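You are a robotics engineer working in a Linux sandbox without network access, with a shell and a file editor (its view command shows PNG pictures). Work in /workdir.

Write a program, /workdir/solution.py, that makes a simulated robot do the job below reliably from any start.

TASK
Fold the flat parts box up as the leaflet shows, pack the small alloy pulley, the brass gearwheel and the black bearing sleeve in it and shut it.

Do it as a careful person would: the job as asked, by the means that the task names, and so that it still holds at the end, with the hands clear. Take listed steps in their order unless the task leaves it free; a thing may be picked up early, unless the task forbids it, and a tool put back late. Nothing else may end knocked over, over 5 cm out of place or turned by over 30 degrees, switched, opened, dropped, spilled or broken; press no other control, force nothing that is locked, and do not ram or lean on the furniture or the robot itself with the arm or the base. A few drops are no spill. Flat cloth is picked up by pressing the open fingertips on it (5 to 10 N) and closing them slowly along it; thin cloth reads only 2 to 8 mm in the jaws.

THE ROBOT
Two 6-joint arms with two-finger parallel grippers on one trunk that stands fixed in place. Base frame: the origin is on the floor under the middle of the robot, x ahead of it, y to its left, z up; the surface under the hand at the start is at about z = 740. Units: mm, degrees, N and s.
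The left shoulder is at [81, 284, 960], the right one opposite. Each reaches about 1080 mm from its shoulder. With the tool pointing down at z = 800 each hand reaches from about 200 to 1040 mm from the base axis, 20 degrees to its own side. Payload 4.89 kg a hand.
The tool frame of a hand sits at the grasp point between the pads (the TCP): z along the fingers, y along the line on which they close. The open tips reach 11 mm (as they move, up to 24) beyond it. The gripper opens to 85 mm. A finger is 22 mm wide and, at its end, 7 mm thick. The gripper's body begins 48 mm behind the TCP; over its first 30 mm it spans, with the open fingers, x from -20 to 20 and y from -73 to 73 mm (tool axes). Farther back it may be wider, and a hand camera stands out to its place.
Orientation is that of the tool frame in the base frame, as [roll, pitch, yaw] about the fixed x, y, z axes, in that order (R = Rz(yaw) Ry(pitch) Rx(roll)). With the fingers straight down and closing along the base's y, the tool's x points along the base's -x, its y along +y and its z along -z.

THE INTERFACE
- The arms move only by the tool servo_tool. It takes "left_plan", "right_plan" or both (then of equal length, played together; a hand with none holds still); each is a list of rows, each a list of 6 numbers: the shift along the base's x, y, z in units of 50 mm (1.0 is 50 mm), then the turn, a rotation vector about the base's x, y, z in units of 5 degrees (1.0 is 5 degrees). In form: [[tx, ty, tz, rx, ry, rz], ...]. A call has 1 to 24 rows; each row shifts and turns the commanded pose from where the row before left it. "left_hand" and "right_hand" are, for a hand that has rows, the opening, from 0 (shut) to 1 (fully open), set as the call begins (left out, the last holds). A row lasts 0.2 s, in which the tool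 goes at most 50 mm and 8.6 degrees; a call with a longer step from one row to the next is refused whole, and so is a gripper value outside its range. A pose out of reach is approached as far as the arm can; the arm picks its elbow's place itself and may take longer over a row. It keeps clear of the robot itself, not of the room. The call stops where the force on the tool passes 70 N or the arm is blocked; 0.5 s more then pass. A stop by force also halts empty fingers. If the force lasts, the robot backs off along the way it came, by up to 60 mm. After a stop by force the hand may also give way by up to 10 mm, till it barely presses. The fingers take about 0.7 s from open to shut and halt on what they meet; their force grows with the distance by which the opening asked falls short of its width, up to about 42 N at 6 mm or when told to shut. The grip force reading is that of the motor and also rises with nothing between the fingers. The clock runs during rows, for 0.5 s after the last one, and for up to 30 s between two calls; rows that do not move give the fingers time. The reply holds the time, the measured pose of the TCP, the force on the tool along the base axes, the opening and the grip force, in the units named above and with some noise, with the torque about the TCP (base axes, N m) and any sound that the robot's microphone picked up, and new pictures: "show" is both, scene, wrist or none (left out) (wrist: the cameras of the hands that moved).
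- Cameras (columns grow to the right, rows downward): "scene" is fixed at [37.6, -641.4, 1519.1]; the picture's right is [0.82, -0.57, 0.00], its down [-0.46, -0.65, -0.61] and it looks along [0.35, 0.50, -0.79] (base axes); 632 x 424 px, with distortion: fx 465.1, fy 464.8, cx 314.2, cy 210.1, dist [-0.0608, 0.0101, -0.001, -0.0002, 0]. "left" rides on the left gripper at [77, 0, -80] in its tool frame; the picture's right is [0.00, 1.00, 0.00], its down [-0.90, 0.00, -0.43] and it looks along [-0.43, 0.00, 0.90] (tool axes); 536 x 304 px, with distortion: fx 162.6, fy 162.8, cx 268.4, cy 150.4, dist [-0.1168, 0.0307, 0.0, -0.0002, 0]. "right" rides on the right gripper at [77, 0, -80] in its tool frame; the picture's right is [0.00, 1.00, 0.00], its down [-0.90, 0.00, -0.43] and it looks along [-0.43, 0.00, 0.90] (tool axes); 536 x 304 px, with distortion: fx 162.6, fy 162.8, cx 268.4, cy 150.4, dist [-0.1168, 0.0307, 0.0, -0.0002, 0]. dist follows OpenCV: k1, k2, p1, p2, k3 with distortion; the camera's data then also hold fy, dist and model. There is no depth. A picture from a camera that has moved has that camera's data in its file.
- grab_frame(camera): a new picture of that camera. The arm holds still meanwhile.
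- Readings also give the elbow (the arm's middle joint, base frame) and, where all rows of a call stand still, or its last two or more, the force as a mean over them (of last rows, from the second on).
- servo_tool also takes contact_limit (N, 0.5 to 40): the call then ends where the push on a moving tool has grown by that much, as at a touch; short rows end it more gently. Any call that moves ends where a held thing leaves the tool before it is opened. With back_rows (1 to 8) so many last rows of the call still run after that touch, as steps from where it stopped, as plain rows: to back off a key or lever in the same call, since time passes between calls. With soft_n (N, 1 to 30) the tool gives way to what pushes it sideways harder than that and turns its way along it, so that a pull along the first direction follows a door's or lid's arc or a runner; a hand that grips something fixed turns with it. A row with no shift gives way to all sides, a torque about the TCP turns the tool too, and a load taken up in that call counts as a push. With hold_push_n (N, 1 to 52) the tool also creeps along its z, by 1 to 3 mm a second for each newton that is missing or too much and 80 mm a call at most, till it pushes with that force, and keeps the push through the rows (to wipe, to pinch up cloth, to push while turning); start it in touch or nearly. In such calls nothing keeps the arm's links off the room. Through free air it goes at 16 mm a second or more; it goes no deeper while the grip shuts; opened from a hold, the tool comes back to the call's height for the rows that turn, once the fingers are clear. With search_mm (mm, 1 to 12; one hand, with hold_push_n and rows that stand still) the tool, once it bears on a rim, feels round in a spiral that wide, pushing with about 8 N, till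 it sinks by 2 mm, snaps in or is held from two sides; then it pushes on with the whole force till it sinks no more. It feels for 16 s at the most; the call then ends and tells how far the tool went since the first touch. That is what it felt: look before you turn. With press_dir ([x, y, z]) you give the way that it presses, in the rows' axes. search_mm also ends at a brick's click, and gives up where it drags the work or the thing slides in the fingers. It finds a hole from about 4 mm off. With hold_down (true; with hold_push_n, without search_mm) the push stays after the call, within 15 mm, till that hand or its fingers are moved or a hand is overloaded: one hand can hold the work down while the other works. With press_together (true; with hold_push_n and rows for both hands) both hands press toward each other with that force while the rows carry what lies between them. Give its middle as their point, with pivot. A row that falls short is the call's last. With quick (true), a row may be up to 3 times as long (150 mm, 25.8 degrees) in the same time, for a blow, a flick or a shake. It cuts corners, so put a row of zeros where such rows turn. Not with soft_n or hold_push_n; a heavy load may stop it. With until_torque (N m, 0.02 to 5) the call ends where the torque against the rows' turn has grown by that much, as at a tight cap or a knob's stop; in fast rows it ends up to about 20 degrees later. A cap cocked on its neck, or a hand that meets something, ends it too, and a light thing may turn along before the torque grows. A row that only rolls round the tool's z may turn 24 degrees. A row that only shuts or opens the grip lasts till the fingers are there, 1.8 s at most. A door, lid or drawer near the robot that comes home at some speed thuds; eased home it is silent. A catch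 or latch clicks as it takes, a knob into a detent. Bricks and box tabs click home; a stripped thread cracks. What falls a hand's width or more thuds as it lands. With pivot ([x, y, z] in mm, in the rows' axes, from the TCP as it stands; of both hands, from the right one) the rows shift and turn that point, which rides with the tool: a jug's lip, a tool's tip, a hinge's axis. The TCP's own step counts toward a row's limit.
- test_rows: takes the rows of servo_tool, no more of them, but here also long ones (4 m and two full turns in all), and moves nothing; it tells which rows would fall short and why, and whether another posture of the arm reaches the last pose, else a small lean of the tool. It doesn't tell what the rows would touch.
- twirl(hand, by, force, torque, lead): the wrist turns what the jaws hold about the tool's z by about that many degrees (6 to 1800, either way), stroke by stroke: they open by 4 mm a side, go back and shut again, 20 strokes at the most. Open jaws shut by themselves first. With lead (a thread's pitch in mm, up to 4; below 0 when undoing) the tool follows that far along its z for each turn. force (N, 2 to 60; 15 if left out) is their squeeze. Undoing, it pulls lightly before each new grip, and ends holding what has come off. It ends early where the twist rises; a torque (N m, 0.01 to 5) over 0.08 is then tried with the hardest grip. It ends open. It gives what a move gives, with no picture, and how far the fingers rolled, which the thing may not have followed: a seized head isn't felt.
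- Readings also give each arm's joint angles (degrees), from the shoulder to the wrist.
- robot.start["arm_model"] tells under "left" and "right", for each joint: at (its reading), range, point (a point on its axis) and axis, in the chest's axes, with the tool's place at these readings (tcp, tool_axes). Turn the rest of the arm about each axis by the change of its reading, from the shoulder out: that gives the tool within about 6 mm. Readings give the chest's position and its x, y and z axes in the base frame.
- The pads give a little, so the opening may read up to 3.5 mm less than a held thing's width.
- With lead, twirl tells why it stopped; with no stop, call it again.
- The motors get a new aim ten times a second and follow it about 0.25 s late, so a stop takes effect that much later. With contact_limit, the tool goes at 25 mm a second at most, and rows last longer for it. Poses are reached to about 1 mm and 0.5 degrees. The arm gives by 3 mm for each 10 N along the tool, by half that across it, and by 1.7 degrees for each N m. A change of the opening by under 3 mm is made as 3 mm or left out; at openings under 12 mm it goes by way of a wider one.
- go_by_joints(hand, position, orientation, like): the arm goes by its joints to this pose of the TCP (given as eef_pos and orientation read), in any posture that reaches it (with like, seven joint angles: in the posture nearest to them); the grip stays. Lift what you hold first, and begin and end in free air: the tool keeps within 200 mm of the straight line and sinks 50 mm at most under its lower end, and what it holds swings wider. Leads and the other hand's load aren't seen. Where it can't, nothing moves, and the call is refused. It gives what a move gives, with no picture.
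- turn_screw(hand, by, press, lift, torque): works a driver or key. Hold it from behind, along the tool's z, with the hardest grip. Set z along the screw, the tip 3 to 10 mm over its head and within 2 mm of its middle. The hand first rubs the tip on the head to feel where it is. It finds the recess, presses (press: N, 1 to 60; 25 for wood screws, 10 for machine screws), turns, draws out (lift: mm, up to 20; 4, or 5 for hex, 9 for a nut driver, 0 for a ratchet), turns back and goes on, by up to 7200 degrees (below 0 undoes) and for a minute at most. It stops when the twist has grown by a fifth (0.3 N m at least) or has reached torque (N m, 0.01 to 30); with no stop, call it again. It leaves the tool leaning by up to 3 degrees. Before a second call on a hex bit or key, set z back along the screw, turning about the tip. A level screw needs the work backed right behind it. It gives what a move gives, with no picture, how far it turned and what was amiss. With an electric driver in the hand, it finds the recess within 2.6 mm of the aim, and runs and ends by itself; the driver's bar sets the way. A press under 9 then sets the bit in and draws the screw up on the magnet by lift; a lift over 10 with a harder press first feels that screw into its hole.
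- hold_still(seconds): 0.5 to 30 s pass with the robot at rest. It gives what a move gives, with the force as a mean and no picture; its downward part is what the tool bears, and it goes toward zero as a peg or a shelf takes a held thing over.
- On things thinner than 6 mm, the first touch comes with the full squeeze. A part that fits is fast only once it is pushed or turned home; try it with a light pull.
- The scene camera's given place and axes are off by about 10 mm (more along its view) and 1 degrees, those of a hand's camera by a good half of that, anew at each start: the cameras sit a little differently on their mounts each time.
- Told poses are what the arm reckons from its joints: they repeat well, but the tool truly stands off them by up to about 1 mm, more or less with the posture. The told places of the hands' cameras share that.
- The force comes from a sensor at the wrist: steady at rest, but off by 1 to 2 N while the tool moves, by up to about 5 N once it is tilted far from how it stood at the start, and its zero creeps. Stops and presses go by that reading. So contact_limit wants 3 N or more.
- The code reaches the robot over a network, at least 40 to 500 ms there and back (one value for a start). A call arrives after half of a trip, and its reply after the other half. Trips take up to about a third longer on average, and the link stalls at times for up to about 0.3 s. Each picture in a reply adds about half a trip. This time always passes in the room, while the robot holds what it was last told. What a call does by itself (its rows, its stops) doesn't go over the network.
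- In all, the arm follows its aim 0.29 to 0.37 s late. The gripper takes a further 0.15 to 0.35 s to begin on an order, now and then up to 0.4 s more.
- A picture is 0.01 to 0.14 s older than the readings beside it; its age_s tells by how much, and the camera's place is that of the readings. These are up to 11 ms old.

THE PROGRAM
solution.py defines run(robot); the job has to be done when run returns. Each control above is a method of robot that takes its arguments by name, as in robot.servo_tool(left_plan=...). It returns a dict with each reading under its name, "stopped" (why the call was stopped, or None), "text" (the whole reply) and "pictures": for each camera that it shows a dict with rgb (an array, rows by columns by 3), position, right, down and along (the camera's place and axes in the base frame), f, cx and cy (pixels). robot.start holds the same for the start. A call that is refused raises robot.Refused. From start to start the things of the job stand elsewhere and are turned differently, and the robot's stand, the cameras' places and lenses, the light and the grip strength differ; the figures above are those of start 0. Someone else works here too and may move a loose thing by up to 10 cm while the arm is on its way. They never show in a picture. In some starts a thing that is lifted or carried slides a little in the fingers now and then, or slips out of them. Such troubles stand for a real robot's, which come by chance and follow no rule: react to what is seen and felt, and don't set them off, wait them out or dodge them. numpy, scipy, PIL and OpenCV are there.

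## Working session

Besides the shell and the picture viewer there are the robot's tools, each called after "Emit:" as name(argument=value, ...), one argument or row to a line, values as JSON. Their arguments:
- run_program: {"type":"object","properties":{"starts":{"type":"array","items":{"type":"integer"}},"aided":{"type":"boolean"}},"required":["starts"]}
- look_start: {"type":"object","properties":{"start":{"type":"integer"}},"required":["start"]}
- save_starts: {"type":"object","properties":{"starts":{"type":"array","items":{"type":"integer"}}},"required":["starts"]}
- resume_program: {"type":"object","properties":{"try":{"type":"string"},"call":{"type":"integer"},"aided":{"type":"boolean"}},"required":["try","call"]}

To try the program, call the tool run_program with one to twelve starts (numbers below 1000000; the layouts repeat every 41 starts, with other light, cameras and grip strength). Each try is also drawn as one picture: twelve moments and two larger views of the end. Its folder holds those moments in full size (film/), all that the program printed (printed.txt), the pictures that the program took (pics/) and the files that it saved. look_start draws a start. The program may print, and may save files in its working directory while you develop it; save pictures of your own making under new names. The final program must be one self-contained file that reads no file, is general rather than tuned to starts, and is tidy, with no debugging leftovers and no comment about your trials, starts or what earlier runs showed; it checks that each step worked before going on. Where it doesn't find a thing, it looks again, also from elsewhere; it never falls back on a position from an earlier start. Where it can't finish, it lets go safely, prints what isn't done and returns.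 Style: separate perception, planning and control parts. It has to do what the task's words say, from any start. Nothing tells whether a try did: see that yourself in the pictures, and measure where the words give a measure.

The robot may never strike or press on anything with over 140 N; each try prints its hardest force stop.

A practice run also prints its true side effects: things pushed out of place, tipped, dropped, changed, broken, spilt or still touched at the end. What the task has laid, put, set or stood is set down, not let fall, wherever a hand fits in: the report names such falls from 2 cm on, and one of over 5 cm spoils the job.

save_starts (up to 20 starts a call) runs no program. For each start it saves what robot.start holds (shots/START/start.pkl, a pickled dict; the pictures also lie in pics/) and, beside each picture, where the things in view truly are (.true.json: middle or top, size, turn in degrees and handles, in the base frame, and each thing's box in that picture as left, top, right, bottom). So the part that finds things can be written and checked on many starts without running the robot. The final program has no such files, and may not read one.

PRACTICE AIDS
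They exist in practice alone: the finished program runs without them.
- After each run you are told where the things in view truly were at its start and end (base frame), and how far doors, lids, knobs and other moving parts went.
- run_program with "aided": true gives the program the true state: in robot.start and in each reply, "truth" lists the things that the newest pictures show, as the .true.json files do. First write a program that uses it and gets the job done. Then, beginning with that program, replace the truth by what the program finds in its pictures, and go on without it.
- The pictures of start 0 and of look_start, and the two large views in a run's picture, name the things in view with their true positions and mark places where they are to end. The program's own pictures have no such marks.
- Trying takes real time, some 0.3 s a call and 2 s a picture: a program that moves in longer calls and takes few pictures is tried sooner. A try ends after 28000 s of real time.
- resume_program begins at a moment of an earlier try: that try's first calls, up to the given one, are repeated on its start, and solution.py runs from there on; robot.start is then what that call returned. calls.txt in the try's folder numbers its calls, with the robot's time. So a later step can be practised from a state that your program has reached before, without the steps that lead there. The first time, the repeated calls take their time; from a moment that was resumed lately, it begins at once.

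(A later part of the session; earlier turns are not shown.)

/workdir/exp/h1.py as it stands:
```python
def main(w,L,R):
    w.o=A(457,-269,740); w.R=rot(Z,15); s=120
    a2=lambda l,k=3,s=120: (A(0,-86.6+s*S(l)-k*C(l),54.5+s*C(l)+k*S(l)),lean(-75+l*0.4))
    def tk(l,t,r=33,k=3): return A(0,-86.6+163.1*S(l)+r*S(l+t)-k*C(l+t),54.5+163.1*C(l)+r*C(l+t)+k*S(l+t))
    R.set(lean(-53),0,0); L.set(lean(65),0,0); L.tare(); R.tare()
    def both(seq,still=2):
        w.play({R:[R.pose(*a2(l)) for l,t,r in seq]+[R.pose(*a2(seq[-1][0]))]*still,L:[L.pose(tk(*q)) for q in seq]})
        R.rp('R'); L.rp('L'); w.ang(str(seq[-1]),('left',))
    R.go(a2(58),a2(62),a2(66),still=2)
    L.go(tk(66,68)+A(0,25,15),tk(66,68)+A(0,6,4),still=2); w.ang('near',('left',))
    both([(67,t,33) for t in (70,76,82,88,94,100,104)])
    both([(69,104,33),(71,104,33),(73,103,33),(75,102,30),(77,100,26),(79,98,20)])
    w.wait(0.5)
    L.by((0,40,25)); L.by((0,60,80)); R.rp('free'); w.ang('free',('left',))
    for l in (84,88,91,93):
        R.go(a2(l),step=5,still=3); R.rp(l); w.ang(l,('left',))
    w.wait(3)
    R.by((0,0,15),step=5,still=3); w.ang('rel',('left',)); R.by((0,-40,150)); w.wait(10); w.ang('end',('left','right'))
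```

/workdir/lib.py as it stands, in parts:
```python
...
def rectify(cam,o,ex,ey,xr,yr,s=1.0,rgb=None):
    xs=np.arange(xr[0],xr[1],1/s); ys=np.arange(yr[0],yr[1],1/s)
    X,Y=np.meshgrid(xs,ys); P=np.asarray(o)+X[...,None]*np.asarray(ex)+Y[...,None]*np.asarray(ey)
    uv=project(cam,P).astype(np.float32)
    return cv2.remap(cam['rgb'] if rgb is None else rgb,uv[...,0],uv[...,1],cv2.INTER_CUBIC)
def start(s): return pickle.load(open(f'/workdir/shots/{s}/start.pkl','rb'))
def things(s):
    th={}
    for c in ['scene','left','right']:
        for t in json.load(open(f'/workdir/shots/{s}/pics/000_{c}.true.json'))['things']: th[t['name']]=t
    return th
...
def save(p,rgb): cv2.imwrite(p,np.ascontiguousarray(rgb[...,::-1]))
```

Emit:
resume_program(
  try="045_start1",
  call=230,
  aided=true,
)

```text
start 1: the program ran to its end; ended at 518 s after 26 calls; force stops 0; side effects: none; picture: runs/046_start1/film.png
truly, at the start (base frame, mm): flat parts box middle [430.0, -211.0, 741.0], turned 179.0 degrees; small alloy pulley middle [574.0, 94.0, 748.0], turned -22.0 degrees; flat parts box inside top [430.0, -212.0, 743.0], turned 179.0 degrees; brass gearwheel middle [469.0, 100.0, 748.0], turned 33.0 degrees; black bearing sleeve middle [558.0, 176.0, 748.0], turned -41.0 degrees; flat parts box left back ear middle [546.0, -326.0, 741.0], turned to 0.0 degrees (shut 90.0, open 0.0); flat parts box left side middle [549.0, -213.0, 741.0], turned to 0.0 degrees (shut 90.0, open 0.0); leaflet middle [789.0, -98.0, 873.0], turned -84.0 degrees; flat parts box left lid wing middle [533.0, -438.0, 741.0], turned to 0.0 degrees (shut 90.0, open 0.0); flat parts box back wall middle [428.0, -324.0, 741.0], turned to -0.0 degrees (shut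 90.0, open 0.0); flat parts box left front ear middle [551.0, -101.0, 741.0], turned to -0.0 degrees (shut 90.0, open 0.0); flat parts box lid middle [426.0, -432.0, 741.0], turned to 0.0 degrees (shut 90.0, open 0.0); flat parts box front wall middle [433.0, -97.0, 741.0], turned to -0.0 degrees (shut 90.0, open 0.0); flat parts box wall top middle [434.0, -67.0, 741.0], turned to -0.0 degrees (shut 90.0, open 0.0); flat parts box inner wall middle [434.0, -38.0, 741.0], turned to -0.0 degrees (shut 90.0, open 0.0); flat parts box right back ear middle [310.0, -321.0, 741.0], turned to 0.0 degrees (shut 90.0, open 0.0)
truly, at the end (base frame, mm): flat parts box inside top [457.0, -271.0, 743.0], turned -165.0 degrees; flat parts box wall top middle [435.0, -189.0, 795.0], turned to 81.3 degrees (shut 90.0, open 0.0); flat parts box lid middle [459.0, -276.0, 791.0], turned to 94.5 degrees (shut 90.0, open 0.0); flat parts box front wall middle [435.0, -186.0, 768.0], turned to 89.5 degrees (shut 90.0, open 0.0); flat parts box inner wall middle [436.0, -193.0, 769.0], turned to 97.8 degrees (shut 90.0, open 0.0); flat parts box back wall middle [480.0, -354.0, 768.0], turned to 87.8 degrees (shut 90.0, open 0.0); flat parts box right lid wing middle [377.0, -296.0, 771.0], turned to 96.8 degrees (shut 90.0, open 0.0); flat parts box left side middle [546.0, -246.0, 768.0], turned to 89.7 degrees (shut 90.0, open 0.0); flat parts box right side middle [369.0, -293.0, 768.0], turned to 89.7 degrees (shut 90.0, open 0.0); leaflet middle [789.0, -98.0, 873.0], turned -84.0 degrees
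truly, parts that move: flat parts box left back ear turns from 90 (shut) to 0 (open) degrees: 0 at the start, 0 to 0 on the way, 0 at the end; flat parts box left side turns from 90 (shut) to 0 (open) degrees: 0 at the start, 0 to 89.7 on the way, 89.7 at the end; flat parts box left lid wing turns from 90 (shut) to 0 (open) degrees: 0 at the start, 0 to 95.6 on the way, 95.2 at the end; flat parts box back wall turns from 90 (shut) to 0 (open) degrees: -0 at the start, -0.1 to 90.5 on the way, 87.8 at the end; flat parts box left front ear turns from 90 (shut) to 0 (open) degrees: -0 at the start, -0 to -0 on the way, -0 at the end; flat parts box lid turns from 90 (shut) to 0 (open) degrees: 0 at the start, -1.1 to 94.5 on the way, 94.5 at the end; flat parts box front wall turns from 90 (shut) to 0 (open) degrees: -0 at the start, -0 to 89.5 on the way, 89.5 at the end; flat parts box wall top turns from 90 (shut) to 0 (open) degrees: -0 at the start, -0 to 83.9 on the way, 81.3 at the end
>> near bw=90 fw=90 iw=98 llw=95 ls=89 lid=65 lf=68 rbe=90 rlw=97 rs=89 wt=81 [457.0, -269.0, 741.0] -165.0 0 t 479.6
   R tip [  0.4  21.8 104.2] err [ 0.3 -0.8  0.1] F [ 0.3 -0.5 -0.2] M [ 0.  0. -0.] op 0.0 20.3
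   L tip [ 0.1 72.2 86.3] err [0.1 0.6 0.2] F [-0.5  2.2  0.6] M [-1.  0. -0.] op 0.0 23.3
>> (67, 104, 33) bw=86 fw=90 iw=98 llw=95 ls=89 lid=71 lf=94 rbe=89 rlw=97 rs=89 wt=81 [457.0, -270.0, 741.0] -165.0 0 t 482.6
   R tip [ 0.2 30.6 80.2] err [ 0.2  0.1 -0.1] F [ 0.4  0.4 -0.4] M [-0.  0.  0.] op 0.0 19.3
   L tip [ 0.3 76.9 65.9] err [ 0.4 -0.6  0.1] F [0.1 0.2 0.4] M [-1. -0. -0.] op 0.0 22.9
>> (79, 98, 20) bw=87 fw=90 iw=98 llw=95 ls=89 lid=83 lf=92 rbe=89 rlw=97 rs=89 wt=81 [457.0, -270.0, 741.0] -165.0 0 t 485.4
   free tip [ 0.2 30.6 80.3] err [0.2 0.1 0. ] F [-0.2  0.4 -0.7] M [-0. -0. -0.] op 0.0 19.2
>> free bw=87 fw=90 iw=98 llw=95 ls=89 lid=83 lf=92 rbe=89 rlw=97 rs=89 wt=81 [457.0, -270.0, 741.0] -165.0 0 t 489.6
   84 tip [ 0.6 32.4 69.9] err [ 0.7  0.  -0. ] F [-0.1  0.6 -0.3] M [1. 0. 0.] op 0.0 19.3
>> 84 bw=87 fw=90 iw=98 llw=95 ls=89 lid=87 lf=91 rbe=89 rlw=97 rs=89 wt=81 [457.0, -270.0, 741.0] -165.0 0 t 492.0
   88 tip [ 0.2 33.1 61.5] err [ 0.2 -0.1 -0.2] F [ 0.1  0.7 -0.3] M [ 0. -0. -0.] op 0.0 19.7
>> 88 bw=88 fw=90 iw=98 llw=95 ls=89 lid=91 lf=88 rbe=90 rlw=97 rs=89 wt=81 [457.0, -270.0, 741.0] -165.0 0 t 494.2
   91 tip [ 0.7 32.9 54.9] err [ 0.7 -0.5 -0.6] F [0.2 1.2 0.3] M [-0. -0. -0.] op 0.0 19.4
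>> 91 bw=88 fw=90 iw=98 llw=95 ls=90 lid=94 lf=86 rbe=90 rlw=97 rs=90 wt=81 [457.0, -270.0, 741.0] -165.0 0 t 496.4
   93 tip [ 0.5 32.4 52.5] err [ 0.4 -0.9  1.3] F [-1.4  0.9  7.6] M [1. 1. 0.] op 0.0 20.1
>> 93 bw=88 fw=90 iw=98 llw=95 ls=90 lid=94 lf=85 rbe=90 rlw=97 rs=90 wt=81 [457.0, -270.0, 741.0] -165.0 0 t 498.4
>> rel bw=88 fw=90 iw=98 llw=95 ls=90 lid=94 lf=85 rbe=90 rlw=97 rs=90 wt=81 [457.0, -270.0, 741.0] -165.0 0 t 504.5
>> end bw=88 fw=90 iw=98 llw=95 ls=90 lid=94 lf=85 rbe=90 rlw=97 rs=90 wt=81 [457.0, -270.0, 741.0] -165.0 0 t 517.2
```

View /workdir/runs/046_start1/film.png

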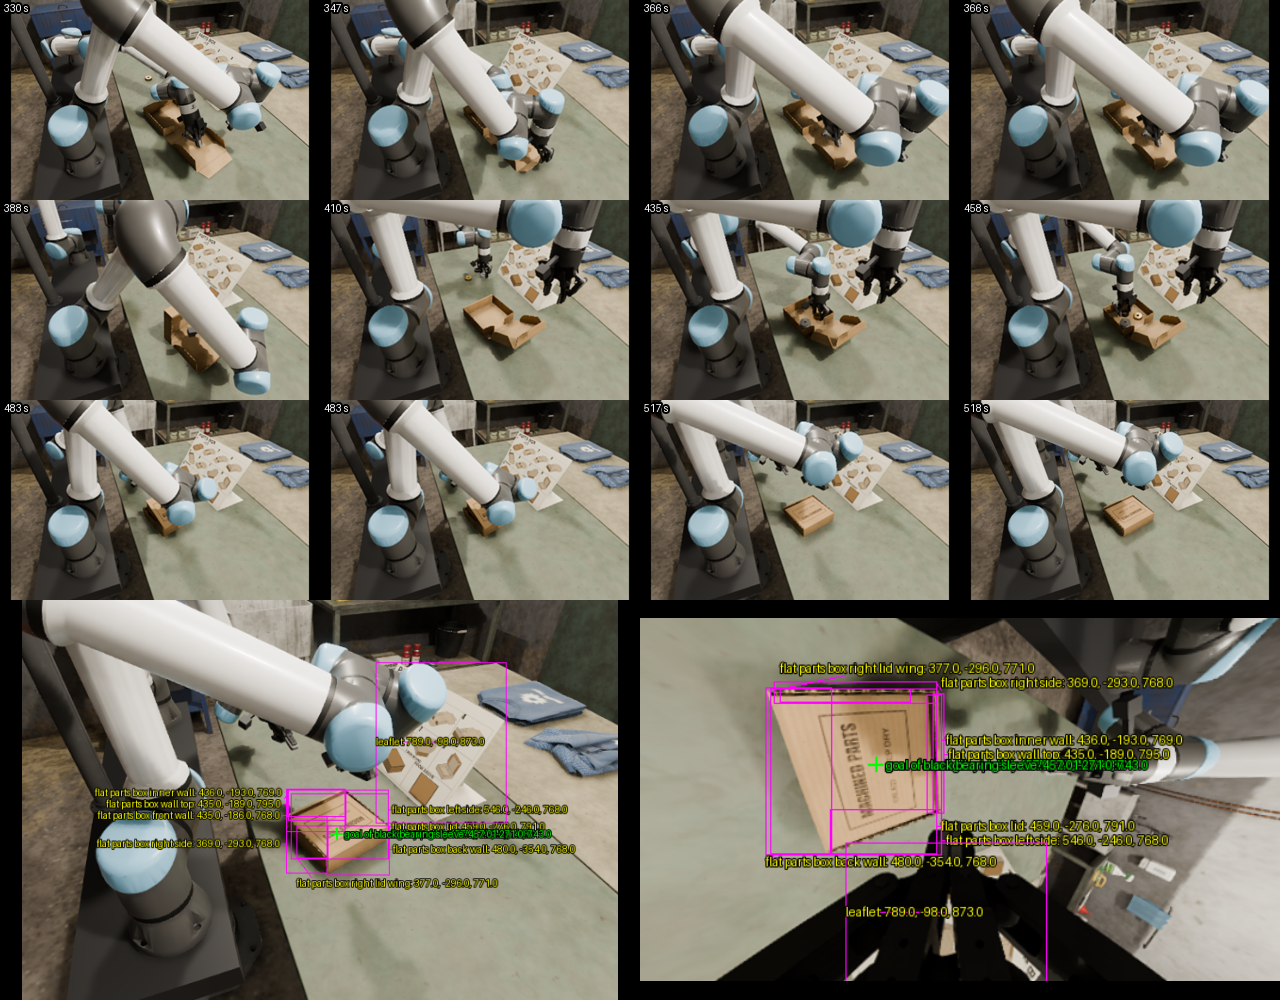

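```bash
cd /workdir
ls runs/046_start1/pics | tail; cat runs/046_start1/pics/$(ls runs/046_start1/pics | grep true | tail -1) | python3 -c "
import json,sys
for t in json.load(sys.stdin)['things']: print(t)
"
```

```text
301_left.json
301_left.png
303_left.json
303_left.png
306_left.json
306_left.png
310_left.json
310_left.png
311_right.json
311_right.pngcat: runs/046_start1/pics/: Is a directory
Traceback (most recent call last):
  File "<string>", line 3, in <module>
    for t in json.load(sys.stdin)['things']: print(t)
             ~~~~~~~~~^^^^^^^^^^^
json.decoder.JSONDecodeError: Expecting value: line 1 column 1 (char 0)
```

```bash
cd /workdir && python3 - <<'EOF'
import lib, numpy as np
for s in range(41):
    d=lib.start(s); th=lib.things(s); b=th['flat parts box']; lf=th.get('leaflet',{'centre':[0,0,0],'yaw':0})
    I=lambda v:[int(round(x)) for x in v]
    print(s,'box',I(b['centre']),int((b['yaw'])%360-180),'leaf',I(lf['centre'][:2]),int(lf['yaw']),'L',I(d['left_eef_pos']),int(d['left_orientation'][2]),'R',I(d['right_eef_pos']),int(d['right_orientation'][2]),'cam',I(d['pictures']['scene']['position']))
print(d.keys()); print({k:v for k,v in d['pictures']['left'].items() if k!='rgb'}); print(lib.things(0)['leaflet'])
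EOF
```

```text
0 box [458, -101, 741] -36 leaf [772, -48] -95 L [589, 366, 998] 179 R [548, -118, 1043] 179 cam [38, -641, 1519]
1 box [430, -211, 741] -1 leaf [789, -98] -84 L [654, 258, 1023] -180 R [598, -277, 1042] 179 cam [197, -866, 1418]
2 box [472, -100, 741] 14 leaf [822, -156] -96 L [504, 334, 974] -180 R [654, -144, 1004] 180 cam [85, -702, 1482]
3 box [390, -171, 741] -3 leaf [0, 0] 0 L [518, 215, 1025] -180 R [566, -376, 1050] -180 cam [-15, -743, 1360]
4 box [408, -106, 741] -5 leaf [764, -112] -81 L [591, 356, 1053] -179 R [587, -172, 1010] 179 cam [131, -712, 1476]
5 box [471, -59, 741] -23 leaf [753, -118] -94 L [638, 434, 1008] -180 R [557, -59, 1075] 179 cam [171, 18, 1838]
6 box [569, -245, 741] -31 leaf [860, -161] -97 L [647, 224, 1035] -180 R [682, -418, 1032] -179 cam [196, -908, 1373]
7 box [494, -112, 741] -32 leaf [863, -82] -77 L [582, 244, 1079] 180 R [598, -182, 1050] 180 cam [141, 361, 1602]
8 box [470, -131, 741] 12 leaf [748, -79] -88 L [644, 298, 1035] 179 R [549, -117, 1071] 179 cam [11, -738, 1455]
9 box [399, -35, 741] 22 leaf [731, -172] -97 L [491, 381, 1040] 179 R [558, -50, 1066] 179 cam [162, 483, 1613]
10 box [440, -19, 741] -11 leaf [821, 20] -89 L [527, 308, 1025] 180 R [554, -86, 1034] -180 cam [85, -633, 1461]
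11 box [404, -237, 741] 9 leaf [831, -174] -96 L [551, 105, 1067] 180 R [556, -339, 1055] 180 cam [168, 332, 1569]
12 box [379, -13, 741] -6 leaf [794, 32] -90 L [437, 428, 1078] -180 R [560, -22, 1058] 179 cam [-68, -1060, 1278]
13 box [442, -169, 741] -4 leaf [828, -78] -84 L [669, 218, 1048] 179 R [555, -251, 1068] -180 cam [-85, -777, 1349]
14 box [430, -202, 741] -6 leaf [780, -164] -85 L [584, 226, 984] -180 R [581, -295, 995] -180 cam [134, -844, 1394]
15 box [469, -125, 741] -24 leaf [0, 0] 0 L [679, 375, 990] 180 R [527, -192, 1020] 180 cam [-585, -1521, 2154]
16 box [460, -138, 741] -20 leaf [810, -74] -90 L [531, 180, 1081] 179 R [664, -394, 1014] -180 cam [0, -723, 1445]
17 box [441, -137, 741] -1 leaf [775, -200] -105 L [533, 172, 1024] 179 R [622, -241, 1038] -180 cam [43, -718, 1507]
18 box [402, -204, 741] 26 leaf [752, -186] -94 L [678, 294, 986] -180 R [572, -260, 1038] -180 cam [-8, -786, 1565]
19 box [456, -200, 741] 1 leaf [738, -299] -83 L [649, 237, 1018] -180 R [651, -289, 1044] 180 cam [98, -774, 1564]
20 box [419, -178, 741] 10 leaf [745, -273] -88 L [580, 221, 988] -180 R [613, -307, 1049] 179 cam [147, -848, 1388]
21 box [464, -248, 741] -31 leaf [777, -155] -89 L [570, 212, 1054] -180 R [547, -306, 1068] -180 cam [58, -752, 1543]
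22 box [488, -238, 741] -15 leaf [870, -142] -94 L [540, 148, 1022] -180 R [645, -308, 1080] -180 cam [163, 472, 1960]
23 box [434, -30, 741] -1 leaf [762, 42] -71 L [578, 532, 975] -179 R [560, -28, 1001] 180 cam [474, -670, 1471]
24 box [438, -191, 741] -35 leaf [765, -120] -95 L [529, 185, 1025] -180 R [627, -351, 1054] -179 cam [-75, -738, 1413]
25 box [446, -81, 741] -22 leaf [787, -119] -92 L [664, 266, 1074] 179 R [565, -185, 1074] -179 cam [241, -663, 1566]
26 box [536, -114, 741] 37 leaf [0, 0] 0 L [660, 401, 1033] -180 R [531, -177, 1066] 180 cam [374, 203, 1782]
27 box [436, -1, 741] -31 leaf [779, -86] -81 L [563, 372, 984] 179 R [594, -121, 1012] -180 cam [128, -974, 1621]
28 box [505, -62, 741] -9 leaf [777, -133] -106 L [602, 383, 1062] -180 R [536, -163, 1076] 180 cam [99, 653, 1387]
29 box [431, -220, 741] 18 leaf [792, -216] -108 L [534, 170, 1054] -180 R [625, -245, 1075] 179 cam [55, -801, 1392]
30 box [486, -181, 741] -30 leaf [776, -232] -85 L [713, 300, 1024] 180 R [665, -312, 1013] 179 cam [31, -873, 1399]
31 box [493, -178, 741] -11 leaf [817, -187] -82 L [653, 342, 1054] 180 R [635, -304, 1020] 179 cam [55, -747, 1467]
32 box [358, -180, 741] -3 leaf [706, -177] -83 L [681, 227, 1045] 180 R [552, -271, 975] 179 cam [106, -873, 1436]
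33 box [477, -86, 741] 5 leaf [754, -220] -84 L [520, 398, 1032] 179 R [684, -219, 989] -180 cam [251, -722, 1484]
34 box [508, -150, 741] 9 leaf [800, -177] -91 L [632, 272, 983] 180 R [625, -294, 1035] 179 cam [88, -1004, 1745]
35 box [385, -102, 741] 3 leaf [734, -104] -90 L [659, 337, 1055] 179 R [694, -232, 1010] -180 cam [213, 117, 1801]
36 box [437, -55, 741] 9 leaf [791, -33] -91 L [670, 444, 1041] 180 R [557, -57, 1060] 179 cam [-102, -979, 1538]
37 box [521, -148, 741] 13 leaf [811, -266] -83 L [654, 304, 1078] -180 R [585, -286, 1036] 180 cam [193, -745, 1551]
38 box [371, -240, 741] -10 leaf [750, -277] -106 L [538, 158, 1076] -179 R [623, -364, 980] 180 cam [-182, -1117, 1575]
39 box [403, -144, 741] 7 leaf [728, -277] -105 L [545, 131, 985] -180 R [691, -346, 1006] 179 cam [85, -764, 1431]
40 box [526, -208, 741] -32 leaf [872, -122] -94 L [641, 152, 1014] -180 R [678, -374, 999] -179 cam [52, -1166, 1543]
dict_keys(['stopped', 'text', 'time_s', 'left_eef_pos', 'left_orientation', 'left_ft_force', 'left_moment', 'left_opening', 'left_finger_force', 'left_joint angles', 'left_elbow', 'right_eef_pos', 'right_orientation', 'right_ft_force', 'right_moment', 'right_opening', 'right_finger_force', 'right_joint angles', 'right_elbow', 'chest position', 'chest axes', 'pictures', 'arm_model'])
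{'position': array([ 563.6,  151.8, 1094.3]), 'right': array([ 1.3e-03,  1.0e+00, -4.0e-04]), 'down': array([ 9.027e-01, -9.000e-04,  4.304e-01]), 'along': array([ 0.4304, -0.001 , -0.9027]), 'f': 162.6, 'cx': 268.4, 'cy': 150.4, 'fy': 162.8, 'dist': array([-0.1168,  0.0307,  0.    , -0.0002,  0.    ]), 'model': 'radial', 'age_s': 0.116}
{'name': 'leaflet', 'centre': [772.0, -48.0, 873.0], 'size': [420.0, 193.0, 265.0], 'yaw': -95.0, 'tilt': 0, 'foot_top_z': [740.0, 1005.0], 'box': [178, 152, 409, 308]}
```

```bash
cd /workdir && python3 - <<'EOF'
import lib, numpy as np, cv2
ims=[]
for s in range(0,40,2):
    d=lib.start(s); c=d['pictures']['scene']
    im=lib.rectify(c,(0,0,740),(0,-1,0),(-1,0,0),(-600,800),(-1000,-100),0.27)
    im=np.ascontiguousarray(im); cv2.putText(im,str(s),(4,16),0,0.55,(255,255,0),2)
    P=lambda x,y:(int((-y+600)*0.27),int((-x+1000)*0.27))
    cv2.rectangle(im,P(250,-640),P(600,-40),(255,0,0),1)
    ims.append(im)
lib.save('v/m.png',np.vstack([np.hstack(ims[i:i+4]) for i in range(0,20,4)]))
EOF
```

```text
(no output)
```

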